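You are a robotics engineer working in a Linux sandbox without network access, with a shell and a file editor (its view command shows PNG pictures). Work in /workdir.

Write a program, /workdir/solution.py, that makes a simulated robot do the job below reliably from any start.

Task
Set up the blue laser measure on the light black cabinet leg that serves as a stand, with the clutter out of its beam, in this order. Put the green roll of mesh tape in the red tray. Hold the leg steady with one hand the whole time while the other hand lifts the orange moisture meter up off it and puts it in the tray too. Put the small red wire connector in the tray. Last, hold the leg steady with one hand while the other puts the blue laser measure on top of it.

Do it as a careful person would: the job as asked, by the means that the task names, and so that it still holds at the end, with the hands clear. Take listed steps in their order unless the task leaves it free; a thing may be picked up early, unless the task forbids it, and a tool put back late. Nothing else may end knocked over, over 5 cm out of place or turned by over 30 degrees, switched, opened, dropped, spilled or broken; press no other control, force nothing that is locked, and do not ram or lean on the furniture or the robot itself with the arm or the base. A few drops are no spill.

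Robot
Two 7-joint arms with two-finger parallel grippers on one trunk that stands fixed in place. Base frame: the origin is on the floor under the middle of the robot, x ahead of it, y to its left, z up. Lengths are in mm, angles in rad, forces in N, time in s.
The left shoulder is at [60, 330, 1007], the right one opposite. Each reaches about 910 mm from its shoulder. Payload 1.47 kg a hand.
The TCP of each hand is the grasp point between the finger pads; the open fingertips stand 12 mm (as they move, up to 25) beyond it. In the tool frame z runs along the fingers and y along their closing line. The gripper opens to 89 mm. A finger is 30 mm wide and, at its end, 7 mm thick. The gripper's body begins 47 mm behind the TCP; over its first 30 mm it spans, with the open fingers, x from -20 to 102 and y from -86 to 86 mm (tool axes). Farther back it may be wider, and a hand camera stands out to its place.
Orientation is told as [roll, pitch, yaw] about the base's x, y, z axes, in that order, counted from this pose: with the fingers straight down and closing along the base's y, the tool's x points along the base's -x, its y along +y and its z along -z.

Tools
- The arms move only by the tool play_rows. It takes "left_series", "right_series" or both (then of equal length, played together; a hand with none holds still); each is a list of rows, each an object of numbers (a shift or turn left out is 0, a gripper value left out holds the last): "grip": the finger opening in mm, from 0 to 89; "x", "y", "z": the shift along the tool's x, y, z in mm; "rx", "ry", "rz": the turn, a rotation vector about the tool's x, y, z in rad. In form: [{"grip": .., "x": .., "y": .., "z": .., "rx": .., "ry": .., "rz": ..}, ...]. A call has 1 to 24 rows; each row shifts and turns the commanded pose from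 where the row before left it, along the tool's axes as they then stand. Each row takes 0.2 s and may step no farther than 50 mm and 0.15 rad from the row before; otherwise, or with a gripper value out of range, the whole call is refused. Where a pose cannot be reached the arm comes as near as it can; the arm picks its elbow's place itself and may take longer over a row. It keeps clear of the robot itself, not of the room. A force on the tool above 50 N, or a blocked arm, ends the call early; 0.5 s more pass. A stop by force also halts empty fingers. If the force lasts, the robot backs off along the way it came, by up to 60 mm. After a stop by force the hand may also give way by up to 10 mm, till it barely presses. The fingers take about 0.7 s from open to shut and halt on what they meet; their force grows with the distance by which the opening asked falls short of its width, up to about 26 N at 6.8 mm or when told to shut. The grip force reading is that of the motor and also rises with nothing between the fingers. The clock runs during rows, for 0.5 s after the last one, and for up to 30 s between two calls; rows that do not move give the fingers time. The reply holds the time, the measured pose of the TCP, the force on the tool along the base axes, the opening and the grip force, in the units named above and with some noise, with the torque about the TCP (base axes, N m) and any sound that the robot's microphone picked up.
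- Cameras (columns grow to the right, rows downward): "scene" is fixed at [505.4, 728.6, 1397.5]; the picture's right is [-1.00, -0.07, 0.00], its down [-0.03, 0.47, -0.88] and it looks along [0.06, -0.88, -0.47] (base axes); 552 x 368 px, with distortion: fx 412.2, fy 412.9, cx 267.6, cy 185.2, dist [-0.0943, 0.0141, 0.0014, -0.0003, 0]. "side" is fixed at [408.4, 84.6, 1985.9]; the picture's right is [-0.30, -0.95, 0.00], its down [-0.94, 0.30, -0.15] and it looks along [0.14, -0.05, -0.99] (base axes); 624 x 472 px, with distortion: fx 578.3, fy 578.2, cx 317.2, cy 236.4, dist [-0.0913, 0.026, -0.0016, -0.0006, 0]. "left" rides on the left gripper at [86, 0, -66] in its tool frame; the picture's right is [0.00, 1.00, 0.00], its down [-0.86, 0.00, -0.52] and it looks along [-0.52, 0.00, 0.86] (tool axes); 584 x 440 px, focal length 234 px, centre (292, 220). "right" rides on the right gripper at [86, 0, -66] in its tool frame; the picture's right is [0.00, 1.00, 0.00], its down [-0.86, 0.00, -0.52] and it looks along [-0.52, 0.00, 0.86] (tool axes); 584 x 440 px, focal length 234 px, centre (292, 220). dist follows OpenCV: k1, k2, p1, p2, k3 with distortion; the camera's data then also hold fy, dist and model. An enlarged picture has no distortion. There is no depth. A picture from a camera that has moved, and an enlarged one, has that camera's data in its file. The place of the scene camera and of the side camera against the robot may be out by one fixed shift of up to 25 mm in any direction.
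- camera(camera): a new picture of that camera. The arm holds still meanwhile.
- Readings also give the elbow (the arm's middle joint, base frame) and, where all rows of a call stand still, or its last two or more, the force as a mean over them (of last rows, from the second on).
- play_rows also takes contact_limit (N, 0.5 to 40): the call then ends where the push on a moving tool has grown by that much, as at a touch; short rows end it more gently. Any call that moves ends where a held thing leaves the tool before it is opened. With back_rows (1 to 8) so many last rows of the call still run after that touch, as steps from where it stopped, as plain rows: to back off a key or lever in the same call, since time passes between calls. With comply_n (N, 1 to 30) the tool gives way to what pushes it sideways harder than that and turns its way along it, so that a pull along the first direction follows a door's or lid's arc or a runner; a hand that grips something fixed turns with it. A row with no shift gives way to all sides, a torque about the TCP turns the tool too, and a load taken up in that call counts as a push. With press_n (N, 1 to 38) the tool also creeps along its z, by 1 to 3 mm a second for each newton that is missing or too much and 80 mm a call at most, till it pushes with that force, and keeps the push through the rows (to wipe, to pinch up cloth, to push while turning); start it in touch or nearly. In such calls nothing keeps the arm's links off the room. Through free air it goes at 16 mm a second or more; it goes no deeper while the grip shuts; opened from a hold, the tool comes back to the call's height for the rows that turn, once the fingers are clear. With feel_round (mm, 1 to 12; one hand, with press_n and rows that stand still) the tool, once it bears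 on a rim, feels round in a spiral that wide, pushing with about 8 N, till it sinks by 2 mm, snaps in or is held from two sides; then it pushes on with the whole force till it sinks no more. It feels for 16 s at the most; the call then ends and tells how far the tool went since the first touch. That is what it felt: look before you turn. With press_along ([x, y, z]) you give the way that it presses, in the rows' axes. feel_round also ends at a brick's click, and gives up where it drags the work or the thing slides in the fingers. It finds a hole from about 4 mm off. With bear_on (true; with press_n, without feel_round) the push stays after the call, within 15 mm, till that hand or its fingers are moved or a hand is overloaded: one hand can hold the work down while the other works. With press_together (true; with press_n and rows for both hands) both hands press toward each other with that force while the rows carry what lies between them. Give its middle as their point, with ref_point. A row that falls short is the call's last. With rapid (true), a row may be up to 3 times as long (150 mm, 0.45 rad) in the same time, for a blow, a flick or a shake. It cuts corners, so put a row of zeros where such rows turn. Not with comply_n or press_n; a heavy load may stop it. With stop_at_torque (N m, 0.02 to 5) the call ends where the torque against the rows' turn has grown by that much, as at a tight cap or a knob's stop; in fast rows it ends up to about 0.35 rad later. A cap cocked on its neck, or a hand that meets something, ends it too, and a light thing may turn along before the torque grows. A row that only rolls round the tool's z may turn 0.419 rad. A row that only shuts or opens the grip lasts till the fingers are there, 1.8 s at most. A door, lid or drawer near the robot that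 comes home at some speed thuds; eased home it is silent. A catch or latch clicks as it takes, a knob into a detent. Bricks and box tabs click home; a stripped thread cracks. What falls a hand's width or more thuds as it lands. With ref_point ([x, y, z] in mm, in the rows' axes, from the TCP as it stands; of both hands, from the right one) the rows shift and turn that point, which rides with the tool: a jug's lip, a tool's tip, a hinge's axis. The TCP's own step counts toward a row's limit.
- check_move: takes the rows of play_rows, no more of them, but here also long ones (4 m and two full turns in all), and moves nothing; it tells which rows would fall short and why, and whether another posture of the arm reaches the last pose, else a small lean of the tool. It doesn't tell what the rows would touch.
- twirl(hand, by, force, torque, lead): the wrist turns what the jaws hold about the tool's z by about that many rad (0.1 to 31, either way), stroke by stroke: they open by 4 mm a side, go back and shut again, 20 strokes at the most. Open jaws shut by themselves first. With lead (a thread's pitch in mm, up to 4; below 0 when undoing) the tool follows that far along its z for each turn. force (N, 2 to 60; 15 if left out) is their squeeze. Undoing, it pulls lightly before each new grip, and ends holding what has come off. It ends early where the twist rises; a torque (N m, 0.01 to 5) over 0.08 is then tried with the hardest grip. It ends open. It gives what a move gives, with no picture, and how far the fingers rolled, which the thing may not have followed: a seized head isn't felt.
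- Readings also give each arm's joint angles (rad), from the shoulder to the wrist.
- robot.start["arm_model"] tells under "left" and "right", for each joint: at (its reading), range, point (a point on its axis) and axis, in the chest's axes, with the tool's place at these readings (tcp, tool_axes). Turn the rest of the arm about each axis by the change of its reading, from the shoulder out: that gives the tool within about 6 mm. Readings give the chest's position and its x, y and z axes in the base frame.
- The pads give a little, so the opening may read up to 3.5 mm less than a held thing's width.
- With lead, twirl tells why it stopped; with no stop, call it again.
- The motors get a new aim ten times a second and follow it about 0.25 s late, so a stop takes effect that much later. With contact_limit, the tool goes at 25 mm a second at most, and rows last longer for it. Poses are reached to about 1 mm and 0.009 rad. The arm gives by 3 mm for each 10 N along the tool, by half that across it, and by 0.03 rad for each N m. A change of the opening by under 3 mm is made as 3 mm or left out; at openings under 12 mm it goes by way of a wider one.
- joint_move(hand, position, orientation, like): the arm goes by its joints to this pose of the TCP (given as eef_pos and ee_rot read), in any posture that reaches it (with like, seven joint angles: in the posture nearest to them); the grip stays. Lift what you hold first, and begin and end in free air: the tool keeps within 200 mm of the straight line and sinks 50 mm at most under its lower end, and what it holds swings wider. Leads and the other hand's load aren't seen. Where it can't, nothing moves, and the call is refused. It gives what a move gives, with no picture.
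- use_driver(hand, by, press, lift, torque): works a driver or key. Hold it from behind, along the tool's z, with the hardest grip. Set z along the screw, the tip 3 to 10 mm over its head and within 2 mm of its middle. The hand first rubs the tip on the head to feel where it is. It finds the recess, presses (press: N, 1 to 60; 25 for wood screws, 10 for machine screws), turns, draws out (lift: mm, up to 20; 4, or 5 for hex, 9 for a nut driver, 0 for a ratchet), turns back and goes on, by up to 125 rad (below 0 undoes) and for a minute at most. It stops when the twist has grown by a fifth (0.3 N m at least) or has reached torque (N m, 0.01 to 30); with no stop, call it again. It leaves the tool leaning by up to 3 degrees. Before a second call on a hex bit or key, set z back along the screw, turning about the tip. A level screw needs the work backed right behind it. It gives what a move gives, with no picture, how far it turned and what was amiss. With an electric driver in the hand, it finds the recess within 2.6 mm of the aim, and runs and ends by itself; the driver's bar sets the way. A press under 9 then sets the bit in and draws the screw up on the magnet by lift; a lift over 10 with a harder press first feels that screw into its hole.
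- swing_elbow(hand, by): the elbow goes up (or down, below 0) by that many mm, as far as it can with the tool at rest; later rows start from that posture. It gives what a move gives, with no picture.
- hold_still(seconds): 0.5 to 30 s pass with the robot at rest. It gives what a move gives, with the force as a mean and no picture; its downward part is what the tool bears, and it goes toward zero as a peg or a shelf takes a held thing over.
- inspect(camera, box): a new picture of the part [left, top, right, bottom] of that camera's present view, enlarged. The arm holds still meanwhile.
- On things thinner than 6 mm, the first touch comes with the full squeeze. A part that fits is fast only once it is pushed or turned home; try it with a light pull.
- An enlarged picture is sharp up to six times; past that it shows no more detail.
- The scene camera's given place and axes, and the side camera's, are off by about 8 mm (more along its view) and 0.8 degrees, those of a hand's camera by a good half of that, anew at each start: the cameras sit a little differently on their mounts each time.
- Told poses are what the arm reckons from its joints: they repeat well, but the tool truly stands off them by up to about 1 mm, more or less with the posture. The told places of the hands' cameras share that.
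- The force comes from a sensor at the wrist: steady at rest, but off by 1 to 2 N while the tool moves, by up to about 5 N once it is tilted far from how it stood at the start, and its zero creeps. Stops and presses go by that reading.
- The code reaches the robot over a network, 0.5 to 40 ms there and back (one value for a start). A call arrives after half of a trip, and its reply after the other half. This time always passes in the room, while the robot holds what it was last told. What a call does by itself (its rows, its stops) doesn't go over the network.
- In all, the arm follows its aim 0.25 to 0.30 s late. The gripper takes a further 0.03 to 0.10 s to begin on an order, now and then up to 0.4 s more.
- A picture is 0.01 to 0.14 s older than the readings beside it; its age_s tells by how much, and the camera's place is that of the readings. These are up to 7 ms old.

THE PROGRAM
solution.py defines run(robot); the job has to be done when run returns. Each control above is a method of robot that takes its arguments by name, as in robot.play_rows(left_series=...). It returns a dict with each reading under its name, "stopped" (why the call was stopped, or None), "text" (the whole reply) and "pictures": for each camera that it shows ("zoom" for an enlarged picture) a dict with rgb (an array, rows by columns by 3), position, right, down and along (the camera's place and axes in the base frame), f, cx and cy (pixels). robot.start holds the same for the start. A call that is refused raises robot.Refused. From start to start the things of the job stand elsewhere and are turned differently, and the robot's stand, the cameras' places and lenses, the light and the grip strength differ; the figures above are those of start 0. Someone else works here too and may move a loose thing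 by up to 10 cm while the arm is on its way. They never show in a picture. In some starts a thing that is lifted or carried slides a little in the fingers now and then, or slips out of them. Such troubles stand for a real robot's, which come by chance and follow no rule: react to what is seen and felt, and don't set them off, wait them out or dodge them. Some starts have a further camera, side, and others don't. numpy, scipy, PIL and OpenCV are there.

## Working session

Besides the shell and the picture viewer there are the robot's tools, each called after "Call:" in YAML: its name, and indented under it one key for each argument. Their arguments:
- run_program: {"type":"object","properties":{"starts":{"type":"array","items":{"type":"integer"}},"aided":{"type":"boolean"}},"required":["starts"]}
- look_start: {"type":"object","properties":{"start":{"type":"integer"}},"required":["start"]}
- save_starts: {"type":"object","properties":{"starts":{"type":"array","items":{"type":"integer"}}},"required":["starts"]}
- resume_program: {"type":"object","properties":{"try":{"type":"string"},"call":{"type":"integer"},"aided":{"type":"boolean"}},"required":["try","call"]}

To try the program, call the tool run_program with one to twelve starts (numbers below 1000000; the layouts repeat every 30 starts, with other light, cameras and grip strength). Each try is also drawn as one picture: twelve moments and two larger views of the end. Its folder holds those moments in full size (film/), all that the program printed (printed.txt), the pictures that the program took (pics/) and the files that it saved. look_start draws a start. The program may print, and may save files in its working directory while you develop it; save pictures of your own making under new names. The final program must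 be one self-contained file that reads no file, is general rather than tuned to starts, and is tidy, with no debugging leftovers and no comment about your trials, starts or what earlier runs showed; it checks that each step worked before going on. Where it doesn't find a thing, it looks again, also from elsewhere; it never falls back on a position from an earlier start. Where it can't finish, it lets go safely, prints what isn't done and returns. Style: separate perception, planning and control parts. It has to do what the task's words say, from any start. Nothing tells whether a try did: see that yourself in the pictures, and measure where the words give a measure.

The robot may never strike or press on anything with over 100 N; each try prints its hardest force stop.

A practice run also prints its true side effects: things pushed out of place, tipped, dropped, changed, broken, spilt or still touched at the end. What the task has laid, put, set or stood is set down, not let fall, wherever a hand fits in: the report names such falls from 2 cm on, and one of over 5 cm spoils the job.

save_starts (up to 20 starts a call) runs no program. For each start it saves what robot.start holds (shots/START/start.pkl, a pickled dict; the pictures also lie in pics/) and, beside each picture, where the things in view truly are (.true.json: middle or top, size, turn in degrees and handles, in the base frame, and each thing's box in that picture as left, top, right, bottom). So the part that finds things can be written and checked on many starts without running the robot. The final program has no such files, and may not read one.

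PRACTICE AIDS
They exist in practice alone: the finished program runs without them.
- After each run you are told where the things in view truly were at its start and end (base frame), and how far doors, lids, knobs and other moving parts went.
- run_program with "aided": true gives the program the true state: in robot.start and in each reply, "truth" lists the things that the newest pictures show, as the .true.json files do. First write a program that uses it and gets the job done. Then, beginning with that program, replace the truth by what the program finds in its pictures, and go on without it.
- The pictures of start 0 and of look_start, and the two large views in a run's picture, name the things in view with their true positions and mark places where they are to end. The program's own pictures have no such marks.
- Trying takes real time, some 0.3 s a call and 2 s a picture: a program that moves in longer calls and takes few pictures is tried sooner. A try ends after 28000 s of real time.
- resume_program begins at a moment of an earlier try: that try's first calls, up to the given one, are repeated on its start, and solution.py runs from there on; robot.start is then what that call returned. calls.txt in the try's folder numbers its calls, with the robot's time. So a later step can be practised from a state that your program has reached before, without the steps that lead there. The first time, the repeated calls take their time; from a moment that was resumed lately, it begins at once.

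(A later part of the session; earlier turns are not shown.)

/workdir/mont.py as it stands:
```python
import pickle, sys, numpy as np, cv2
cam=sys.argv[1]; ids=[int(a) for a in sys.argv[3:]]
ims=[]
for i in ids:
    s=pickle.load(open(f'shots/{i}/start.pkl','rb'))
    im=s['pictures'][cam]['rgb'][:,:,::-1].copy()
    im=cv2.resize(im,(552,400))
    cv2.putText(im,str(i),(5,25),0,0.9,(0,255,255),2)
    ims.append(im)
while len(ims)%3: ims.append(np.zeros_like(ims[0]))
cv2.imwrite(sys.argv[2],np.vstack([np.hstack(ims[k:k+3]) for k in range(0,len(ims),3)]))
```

View /workdir/v/a.png

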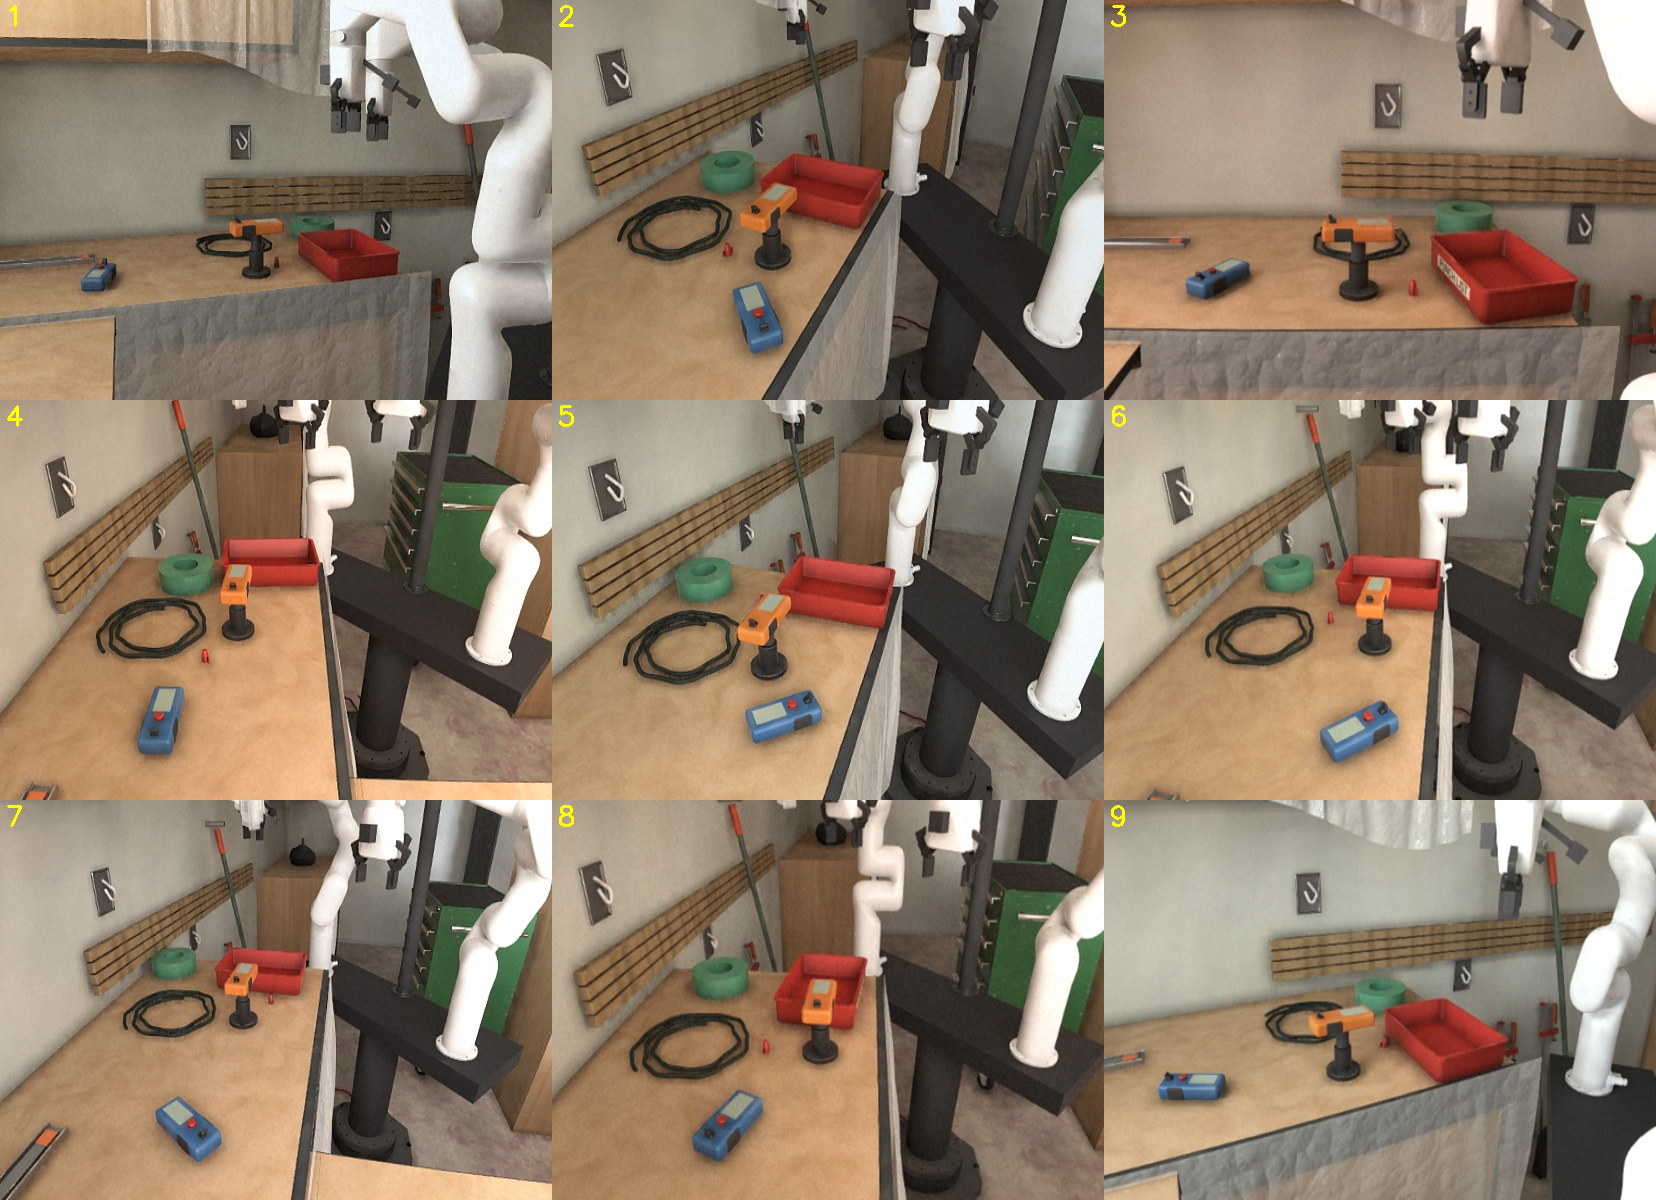

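View /workdir/v/b.png

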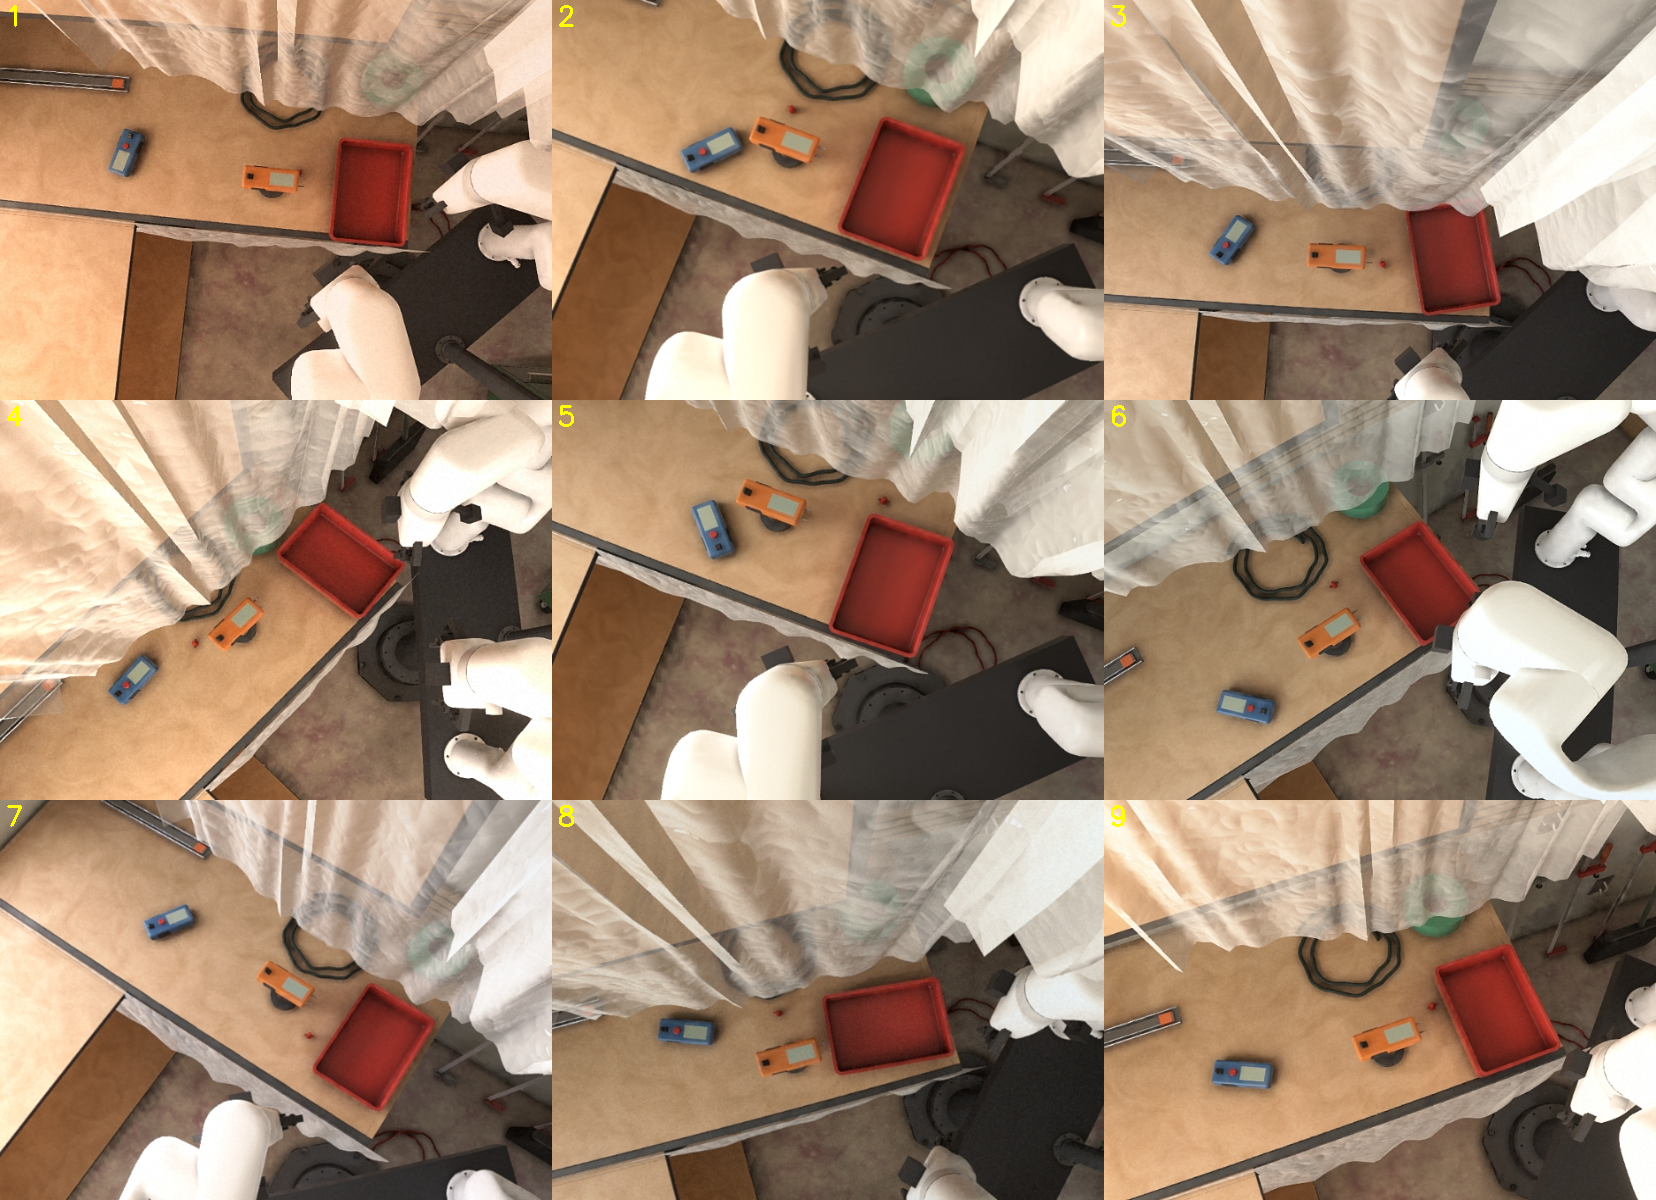

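View /workdir/v/c.png

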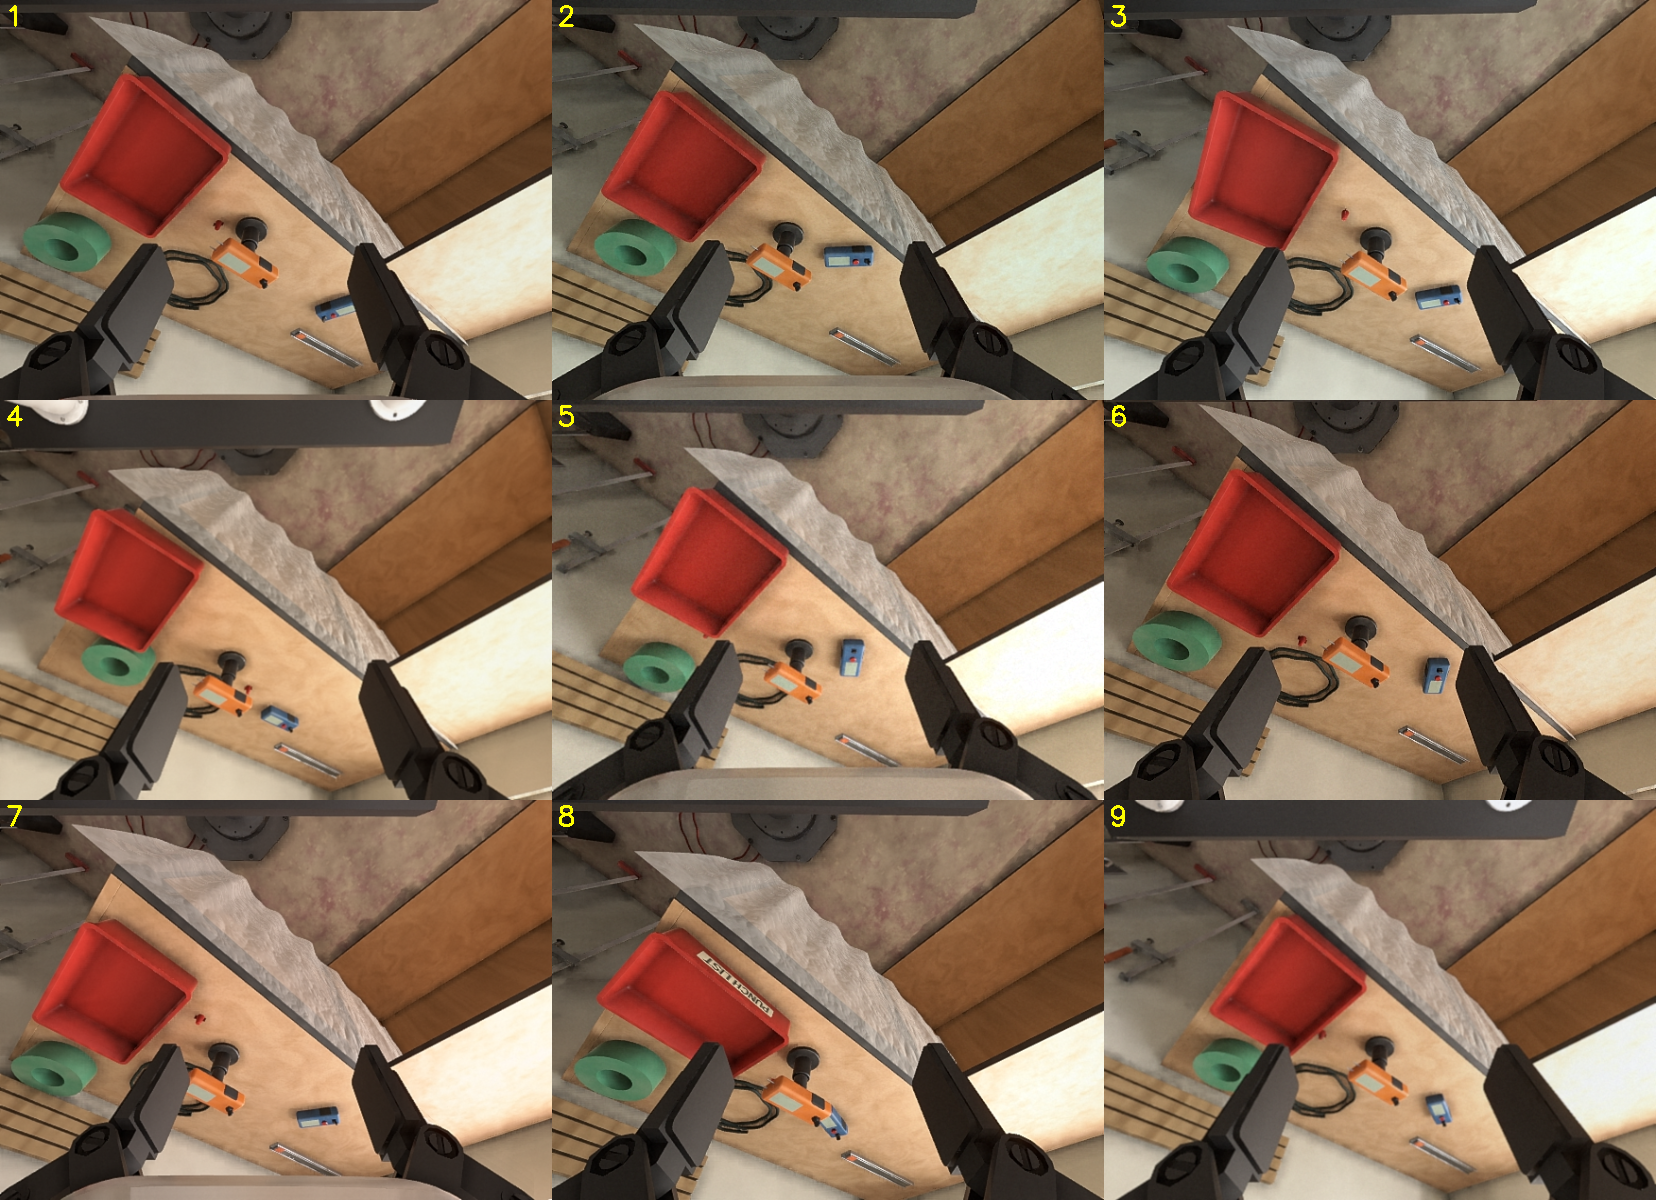

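```bash
cd /workdir; python3 mont.py scene v/a.png 10 11 14 16 18 20 22 23 25 28 24 21; python3 mont.py left v/c.png 10 11 14 16 18 20 22 23 25 28 24 21;  python3 mont.py right v/d.png 10 11 14 16 18 20 22 23 25 28 24 21
```

```text
(no output)
```

View /workdir/v/a.png

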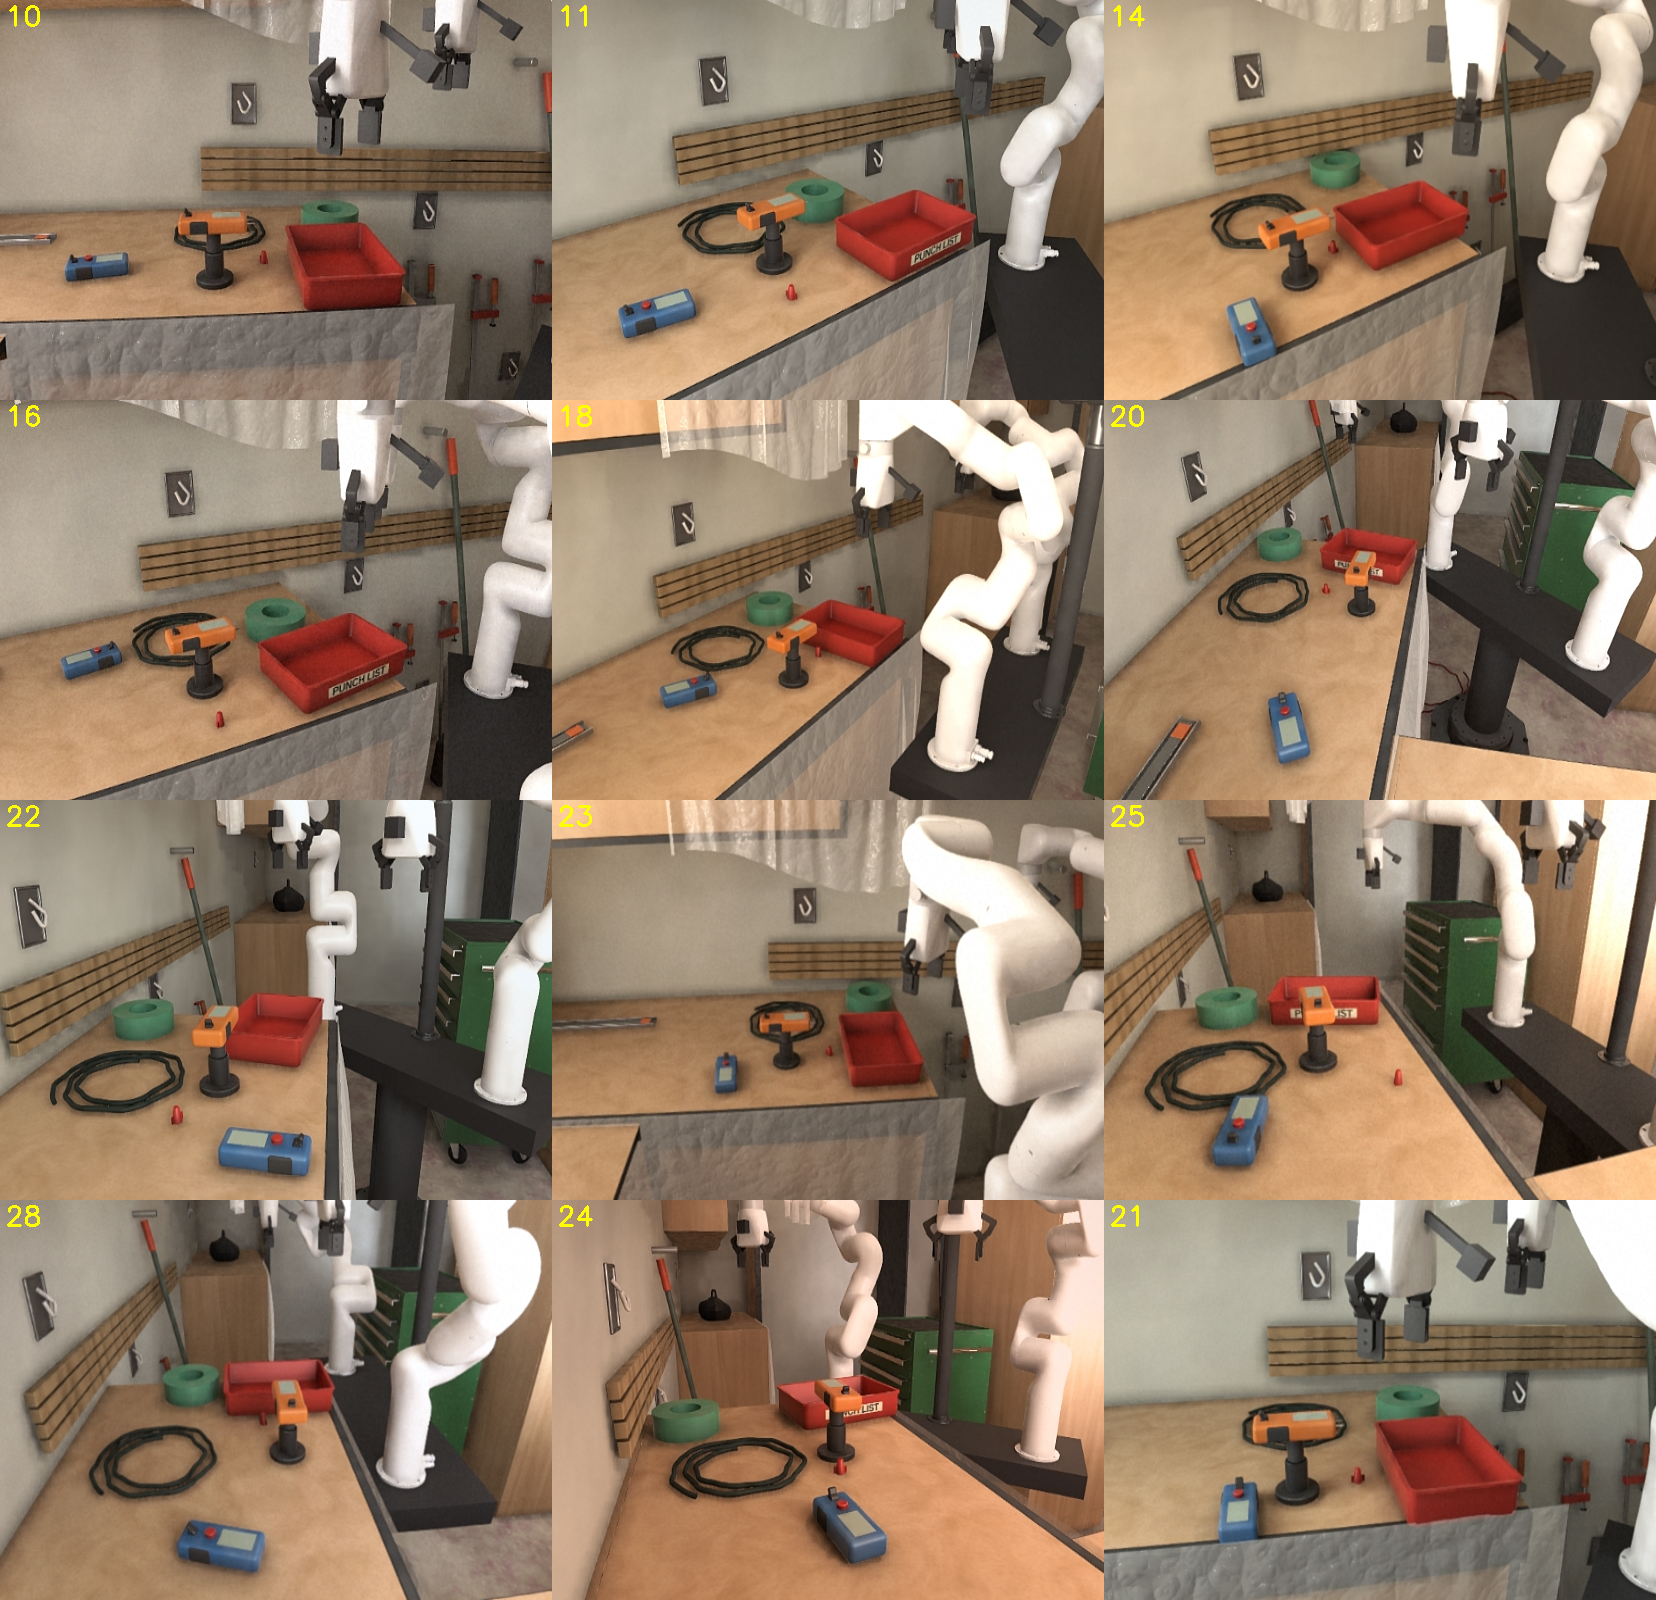

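View /workdir/v/c.png

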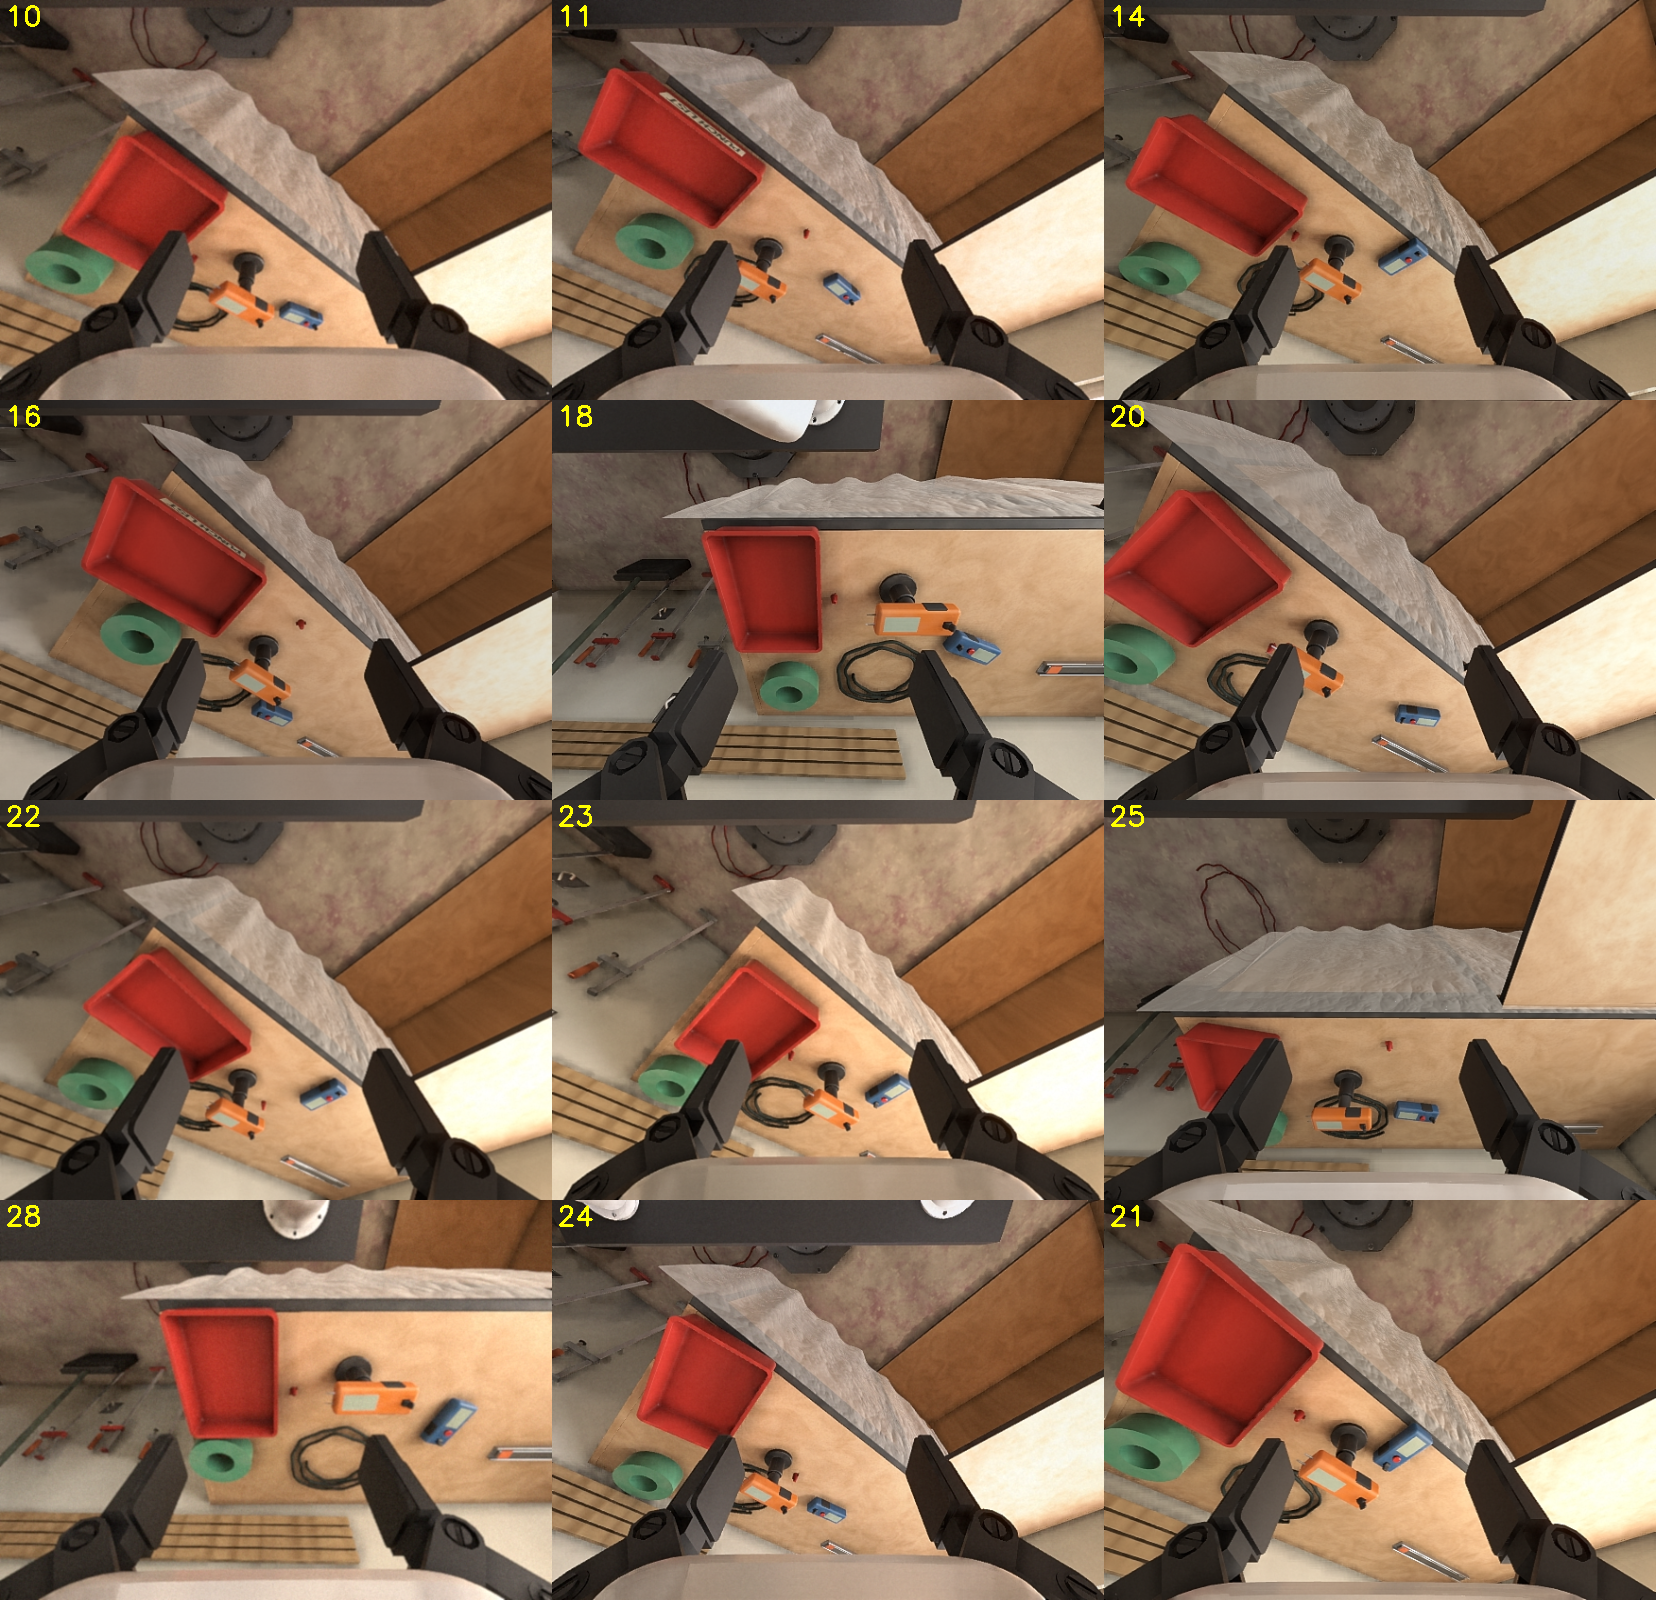

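```bash
cd /workdir; cat > dev.py <<'E'
import pickle, json, glob, numpy as np
from scipy.spatial.transform import Rotation as Rot
R0=np.diag([-1.,1,-1])
def load(i):
    s=pickle.load(open(f'shots/{i}/start.pkl','rb'))
    T={}
    for f in glob.glob(f'shots/{i}/pics/*.true.json'):
        for t in json.load(open(f))['things']:
            if 'centre' in t: T[t['name']]=t
            elif 'top' in t and t['name'] not in T: T[t['name']]=dict(t,centre=t['top'])
    return s,T
def toolR(rpy): return Rot.from_euler('xyz',rpy).as_matrix()@R0
E
cat > ov.py <<'E'
from dev import *
np.set_printoptions(precision=2,suppress=True,linewidth=200)
for i in range(40):
    s,T=load(i)
    o=f'{i:2d} '
    for h in ('left','right'):
        p=s['pictures'][h]; R=toolR(s[h+'_ee_rot'])
        o+=f" {R.T@(p['position']-s[h+'_eef_pos'])} {R.T@p['along']} f{p['f']} {p['rgb'].shape[:2]} {'dist' in p}"
    print(o)
for i in range(30):
    s,T=load(i)
    o=f'{i:2d} '
    for k in ('mesh tape','punch list tray','cabinet leg','wire connector','laser measure'):
        c=np.array(T[k]['centre'][:2]) if k in T else np.array([np.nan]*2)
        o+=f" | {k[-5:]} L{np.linalg.norm(c-[60,330]):4.0f} R{np.linalg.norm(c-[60,-330]):4.0f}"
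    c=np.array(T['laser measure']['centre'][:2])-[60,330]
    a=(T['laser measure']['yaw']-np.degrees(np.arctan2(c[1],c[0]))+90)%180-90
    print(o,f'laser ang {a:4.0f}')
E
python3 ov.py
```

```text
 0  [ 86.7   -0.04 -66.3 ] [-0.52  0.    0.86] f234.3 (440, 584) False [ 86.2   0.1 -65.5] [-0.52 -0.    0.86] f234.3 (440, 584) False
 1  [ 86.47   0.33 -66.47] [-0.52  0.    0.86] f234.3 (440, 584) False [ 85.9   0.  -65.2] [-0.52  0.    0.86] f234.3 (440, 584) False
 2  [ 86.43  -0.16 -66.13] [-0.52 -0.    0.86] f234.3 (440, 584) False [ 86.2   0.2 -65.8] [-0.52 -0.    0.86] f234.3 (440, 584) False
 3  [ 86.3   -0.1  -66.14] [-0.52  0.    0.86] f234.3 (440, 584) False [ 89.7   0.3 -63.7] [-0.52  0.    0.86] f234.3 (440, 584) False
 4  [ 86.6  -0.1 -66.6] [-0.52 -0.    0.85] f234.3 (440, 584) False [ 86.3  -0.2 -65.6] [-0.52 -0.    0.86] f234.3 (440, 584) False
 5  [ 86.5   -0.07 -66.6 ] [-0.52 -0.    0.86] f234.3 (440, 584) False [ 87.1  -0.2 -65.6] [-0.52 -0.    0.86] f234.3 (440, 584) False
 6  [ 86.3   0.4 -66.5] [-0.52 -0.    0.86] f234.3 (440, 584) False [ 86.4  -0.6 -65.5] [-0.52 -0.    0.86] f234.3 (440, 584) False
 7  [ 86.33   0.   -66.23] [-0.52 -0.    0.86] f234.3 (440, 584) False [ 86.7   0.7 -65.5] [-0.52 -0.    0.86] f234.3 (440, 584) False
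 8  [ 86.3    0.17 -66.2 ] [-0.52  0.    0.86] f234.3 (440, 584) False [ 87.1   0.1 -65.4] [-0.52  0.    0.86] f234.3 (440, 584) False
 9  [ 86.4  -0.1 -66.2] [-0.52  0.    0.86] f234.3 (440, 584) False [ 86.4   0.2 -65.4] [-0.52  0.    0.86] f234.3 (440, 584) False
10  [ 86.23  -0.14 -66.23] [-0.52  0.    0.86] f234.3 (440, 584) False [ 87.    -0.13 -65.5 ] [-0.52  0.    0.86] f234.3 (440, 584) False
11  [ 86.     0.07 -66.4 ] [-0.52 -0.    0.86] f234.3 (440, 584) False [ 86.57   0.4  -65.37] [-0.52  0.    0.86] f234.3 (440, 584) False
12  [ 86.7  -0.3 -66.3] [-0.52  0.    0.86] f234.3 (440, 584) False [ 86.17   0.37 -65.37] [-0.52  0.    0.86] f234.3 (440, 584) False
13  [ 86.2  -0.1 -66.5] [-0.52 -0.    0.86] f234.3 (440, 584) False [ 86.97   0.2  -65.57] [-0.52 -0.    0.86] f234.3 (440, 584) False
14  [ 84.2  -0.2 -62.6] [-0.52 -0.    0.86] f234.3 (440, 584) False [ 86.7   0.2 -65.8] [-0.52 -0.    0.86] f234.3 (440, 584) False
15  [ 86.2   -0.01 -65.9 ] [-0.52 -0.    0.86] f234.3 (440, 584) False [ 86.5   0.1 -65.4] [-0.52 -0.    0.86] f234.3 (440, 584) False
16  [ 86.6   0.  -66.4] [-0.52  0.    0.86] f234.3 (440, 584) False [ 86.27  -0.52 -65.47] [-0.52 -0.    0.86] f234.3 (440, 584) False
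17  [ 86.17  -0.21 -66.27] [-0.52  0.    0.86] f234.3 (440, 584) False [ 86.4   -0.43 -65.8 ] [-0.52 -0.    0.86] f234.3 (440, 584) False
18  [ 86.5   0.2 -66.2] [-0.52 -0.    0.86] f234.3 (440, 584) False [ 86.8   0.  -65.6] [-0.52 -0.    0.86] f234.3 (440, 584) False
19  [ 86.5   0.  -66.4] [-0.52 -0.    0.86] f234.3 (440, 584) False [ 86.8   -0.09 -65.6 ] [-0.52  0.    0.86] f234.3 (440, 584) False
20  [ 86.5   0.  -66.3] [-0.52  0.    0.86] f234.3 (440, 584) False [ 86.8  -0.1 -65.2] [-0.52  0.    0.86] f234.3 (440, 584) False
21  [ 86.8  -0.2 -66.1] [-0.52  0.    0.86] f234.3 (440, 584) False [ 86.   -0.2 -65.2] [-0.52  0.    0.86] f234.3 (440, 584) False
22  [ 86.4    0.37 -66.3 ] [-0.52 -0.    0.86] f234.3 (440, 584) False [ 86.5    0.   -65.46] [-0.52 -0.    0.86] f234.3 (440, 584) False
23  [ 86.23   0.1  -66.03] [-0.52  0.    0.86] f234.3 (440, 584) False [ 86.7   0.4 -65.2] [-0.52  0.    0.86] f234.3 (440, 584) False
24  [ 86.5   0.  -66.1] [-0.52 -0.    0.86] f234.3 (440, 584) False [ 86.9    0.29 -65.2 ] [-0.52 -0.    0.86] f234.3 (440, 584) False
25  [ 86.5  -0.2 -66.3] [-0.52  0.    0.86] f234.3 (440, 584) False [ 85.5   0.4 -64.3] [-0.52  0.    0.86] f234.3 (440, 584) False
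26  [ 86.3   -0.17 -66.3 ] [-0.52  0.    0.86] f234.3 (440, 584) False [ 86.77   0.37 -65.17] [-0.52  0.    0.86] f234.3 (440, 584) False
27  [ 86.4   0.2 -66.1] [-0.52 -0.    0.86] f234.3 (440, 584) False [ 86.7  -0.3 -65.4] [-0.52 -0.    0.86] f234.3 (440, 584) False
28  [ 86.6    0.27 -66.5 ] [-0.52  0.    0.86] f234.3 (440, 584) False [ 89.87  -0.15 -63.28] [-0.52  0.    0.86] f234.3 (440, 584) False
29  [ 85.8  -0.2 -65.5] [-0.52 -0.    0.86] f234.3 (440, 584) False [ 86.6   0.6 -65.5] [-0.52 -0.    0.86] f234.3 (440, 584) False
30  [ 86.3  -0.1 -66.4] [-0.52 -0.    0.86] f234.3 (440, 584) False [ 86.6    0.13 -65.4 ] [-0.52 -0.    0.86] f234.3 (440, 584) False
31  [ 86.63  -0.1  -66.23] [-0.52 -0.    0.86] f234.3 (440, 584) False [ 85.7   0.2 -65. ] [-0.52 -0.    0.86] f234.3 (440, 584) False
32  [ 86.8  -0.1 -66.3] [-0.52  0.    0.86] f234.3 (440, 584) False [ 86.3    0.34 -65.7 ] [-0.52  0.    0.86] f234.3 (440, 584) False
33  [ 86.6   0.  -66.4] [-0.52  0.    0.86] f234.3 (440, 584) False [ 86.   -0.1 -65.5] [-0.52 -0.    0.86] f234.3 (440, 584) False
34  [ 86.7   0.1 -66.4] [-0.52  0.    0.86] f234.3 (440, 584) False [ 86.23  -0.2  -65.73] [-0.52  0.    0.86] f234.3 (440, 584) False
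35  [ 84.7    0.17 -63.5 ] [-0.52 -0.    0.86] f234.3 (440, 584) False [ 86.5   -0.63 -65.5 ] [-0.52  0.    0.86] f234.3 (440, 584) False
36  [ 86.53   0.05 -66.03] [-0.52 -0.    0.85] f234.3 (440, 584) False [ 86.7   0.3 -65.3] [-0.52 -0.    0.86] f234.3 (440, 584) False
37  [ 86.5  -0.3 -66.4] [-0.52  0.    0.86] f234.3 (440, 584) False [ 86.7   0.2 -65.4] [-0.52  0.    0.86] f234.3 (440, 584) False
38  [ 86.27   0.37 -66.21] [-0.52  0.    0.86] f234.3 (440, 584) False [ 86.67  -0.2  -65.57] [-0.52 -0.    0.86] f234.3 (440, 584) False
39  [ 86.5   0.1 -66.2] [-0.52 -0.    0.86] f234.3 (440, 584) False [ 86.4  -0.4 -65.3] [-0.52 -0.    0.86] f234.3 (440, 584) False
 0  |  tape L 907 R 631 |  tray L 640 R 520 | t leg L 696 R 761 | ector L 611 R 659 | asure L 685 R 867 laser ang    1
 1  |  tape L 874 R 574 |  tray L 558 R 450 | t leg L 600 R 697 | ector L 617 R 638 | asure L 858 R1086 laser ang  -59
 2  |  tape L 860 R 601 |  tray L 578 R 454 | t leg L 620 R 700 | ector L 716 R 749 | asure L 643 R 847 laser ang  -78
 3  |  tape L 882 R 623 |  tray L 537 R 480 | t leg L 588 R 743 | ector L 538 R 640 | asure L 776 R1017 laser ang  -74
 4  |  tape L 860 R 576 |  tray L 642 R 382 | t leg L 708 R 677 | ector L 792 R 796 | asure L 902 R 970 laser ang   64
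 5  |  tape L 930 R 691 |  tray L 565 R 469 | t leg L 687 R 759 | ector L 747 R 606 | asure L 672 R 860 laser ang    7
 6  |  tape L 875 R 579 |  tray L 566 R 451 | t leg L 608 R 698 | ector L 705 R 652 | asure L 725 R 947 laser ang    2
 7  |  tape L 946 R 641 |  tray L 631 R 470 | t leg L 669 R 710 | ector L 587 R 594 | asure L 867 R1070 laser ang  -74
 8  |  tape L 857 R 613 |  tray L 573 R 527 | t leg L 621 R 747 | ector L 727 R 773 | asure L 844 R 987 laser ang   33
 9  |  tape L 866 R 607 |  tray L 568 R 453 | t leg L 609 R 698 | ector L 636 R 583 | asure L 817 R1012 laser ang   25
10  |  tape L 893 R 617 |  tray L 616 R 514 | t leg L 674 R 756 | ector L 713 R 676 | asure L 845 R1007 laser ang   64
11  |  tape L 795 R 575 |  tray L 536 R 421 | t leg L 677 R 712 | ector L 584 R 726 | asure L 778 R 957 laser ang   44
12  |  tape L 826 R 610 |  tray L 528 R 458 | t leg L 635 R 749 | ector L 589 R 785 | asure L 684 R 883 laser ang    1
13  |  tape L 862 R 584 |  tray L 616 R 400 | t leg L 641 R 658 | ector L 535 R 579 | asure L 717 R 822 laser ang  -40
14  |  tape L 995 R 669 |  tray L 651 R 461 | t leg L 667 R 710 | ector L 683 R 626 | asure L 644 R 827 laser ang  -37
15  |  tape L 905 R 635 |  tray L 622 R 495 | t leg L 659 R 708 | ector L 733 R 811 | asure L 769 R 937 laser ang  -44
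16  |  tape L 721 R 570 |  tray L 508 R 480 | t leg L 633 R 748 | ector L 533 R 748 | asure L 893 R 991 laser ang   66
17  |  tape L 987 R 670 |  tray L 606 R 414 | t leg L 627 R 655 | ector L 554 R 532 | asure L 781 R 853 laser ang   -5
18  |  tape L 664 R 882 |  tray L 370 R 683 | t leg L 402 R 906 | ector L 386 R 798 | asure L 639 R1154 laser ang   30
19  |  tape L 913 R 589 |  tray L 652 R 482 | t leg L 612 R 698 | ector L 705 R 759 | asure L 761 R1037 laser ang  -22
20  |  tape L1015 R 625 |  tray L 694 R 412 | t leg L 669 R 621 | ector L 776 R 618 | asure L 875 R1010 laser ang   86
21  |  tape L 894 R 562 |  tray L 601 R 412 | t leg L 621 R 654 | ector L 621 R 555 | asure L 596 R 735 laser ang  -24
22  |  tape L 900 R 685 |  tray L 571 R 569 | t leg L 715 R 809 | ector L 810 R 932 | asure L 734 R 982 laser ang  -47
23  |  tape L 870 R 690 |  tray L 583 R 600 | t leg L 682 R 848 | ector L 644 R 731 | asure L 735 R 999 laser ang  -42
24  |  tape L 984 R 665 |  tray L 614 R 417 | t leg L 717 R 680 | ector L 756 R 759 | asure L 877 R 944 laser ang   68
25  |  tape L1027 R 905 |  tray L 808 R 665 | t leg L 733 R 818 | ector L 578 R 777 | asure L 829 R1034 laser ang   82
26  |  tape L 887 R 663 |  tray L 603 R 516 | t leg L 741 R 774 | ector L 789 R 867 | asure L 872 R1008 laser ang  -22
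27  |  tape L 951 R 645 |  tray L 608 R 445 | t leg L 686 R 714 | ector L 611 R 735 | asure L 758 R1034 laser ang   62
28  |  tape L 565 R 724 |  tray L 338 R 615 | t leg L 334 R 840 | ector L 355 R 748 | asure L 570 R1112 laser ang  -56
29  |  tape L 880 R 632 |  tray L 501 R 522 | t leg L 591 R 743 | ector L 645 R 833 | asure L 716 R 916 laser ang  -58
```

```bash
cd /workdir; cat > solution.py <<'E'
import numpy as np, pickle, time
from scipy.spatial.transform import Rotation as Rot
R0=np.diag([-1.,1,-1])
def toolR(rpy): return Rot.from_euler('xyz',rpy).as_matrix()@R0
LOG=[]
def run(robot):
    st=dict(robot.start)
    def pose(h): return np.array(st[h+'_eef_pos']), toolR(st[h+'_ee_rot'])
    def rows(h,p,R,grip=None):
        p0,R0_=pose(h)
        rv=Rot.from_matrix(R0_.T@R).as_rotvec()
        n=int(max(1,np.ceil(np.linalg.norm(p-p0)/40),np.ceil(np.linalg.norm(rv)/0.13)))
        out=[]
        for k in range(n):
            Rk=R0_@Rot.from_rotvec(rv*k/n).as_matrix()
            d=Rk.T@(p-p0)/n
            r=dict(x=d[0],y=d[1],z=d[2],rx=rv[0]/n,ry=rv[1]/n,rz=rv[2]/n)
            if grip is not None: r['grip']=grip
            out.append({k:float(v) for k,v in r.items()})
        return out
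    def move(h,p,R,grip=None):
        rs=rows(h,np.array(p,float),R,grip)
        while rs:
            t=time.time()
            r=robot.play_rows(**{h+'_series':rs[:24]}); rs=rs[24:]
            st.update(r)
            print('MOVE',h,p,'->',r[h+'_eef_pos'],r[h+'_ee_rot'],r['stopped'],list(r.get('pictures',{})),time.time()-t)
        return r
    def snap(cam,box=None):
        t=time.time()
        r=robot.camera(camera=cam) if box is None else robot.inspect(camera=cam,box=box)
        LOG.append((cam,box,r))
        print('SNAP',cam,box,{k:v['rgb'].shape for k,v in r['pictures'].items()},time.time()-t, r.keys())
        return r
    print([a for a in dir(robot) if not a.startswith('_')])
    snap('scene',[140,160,270,270])
    snap('scene',[190,125,280,190])
    snap('scene',[105,255,215,325])
    r=move('left',[520,125,1150],toolR([0,0,0]))
    print(r['text'])
    snap('left')
    r=move('left',[600,170,1000],toolR([0,-0.6,-0.785]))
    snap('left')
    snap('scene',[150,60,400,280])
    snap('side',[150,100,400,330])
    c=robot.check_move(left_series=[dict(z=600.)])
    print(c)
    c=robot.check_move(left_series=[dict(z=10.)])
    print(c)
    r=move('right',[420,-480,1150],toolR([0,0,0]))
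    r=move('right',[560,-330,1100],toolR([0,0,0]))
    r=move('right',[680,-322,1050],toolR([0,0,0]))
    snap('right')
    snap('scene',[150,0,330,190])
    pickle.dump(LOG,open('log.pkl','wb'))
E
```

```text
(no output)
```

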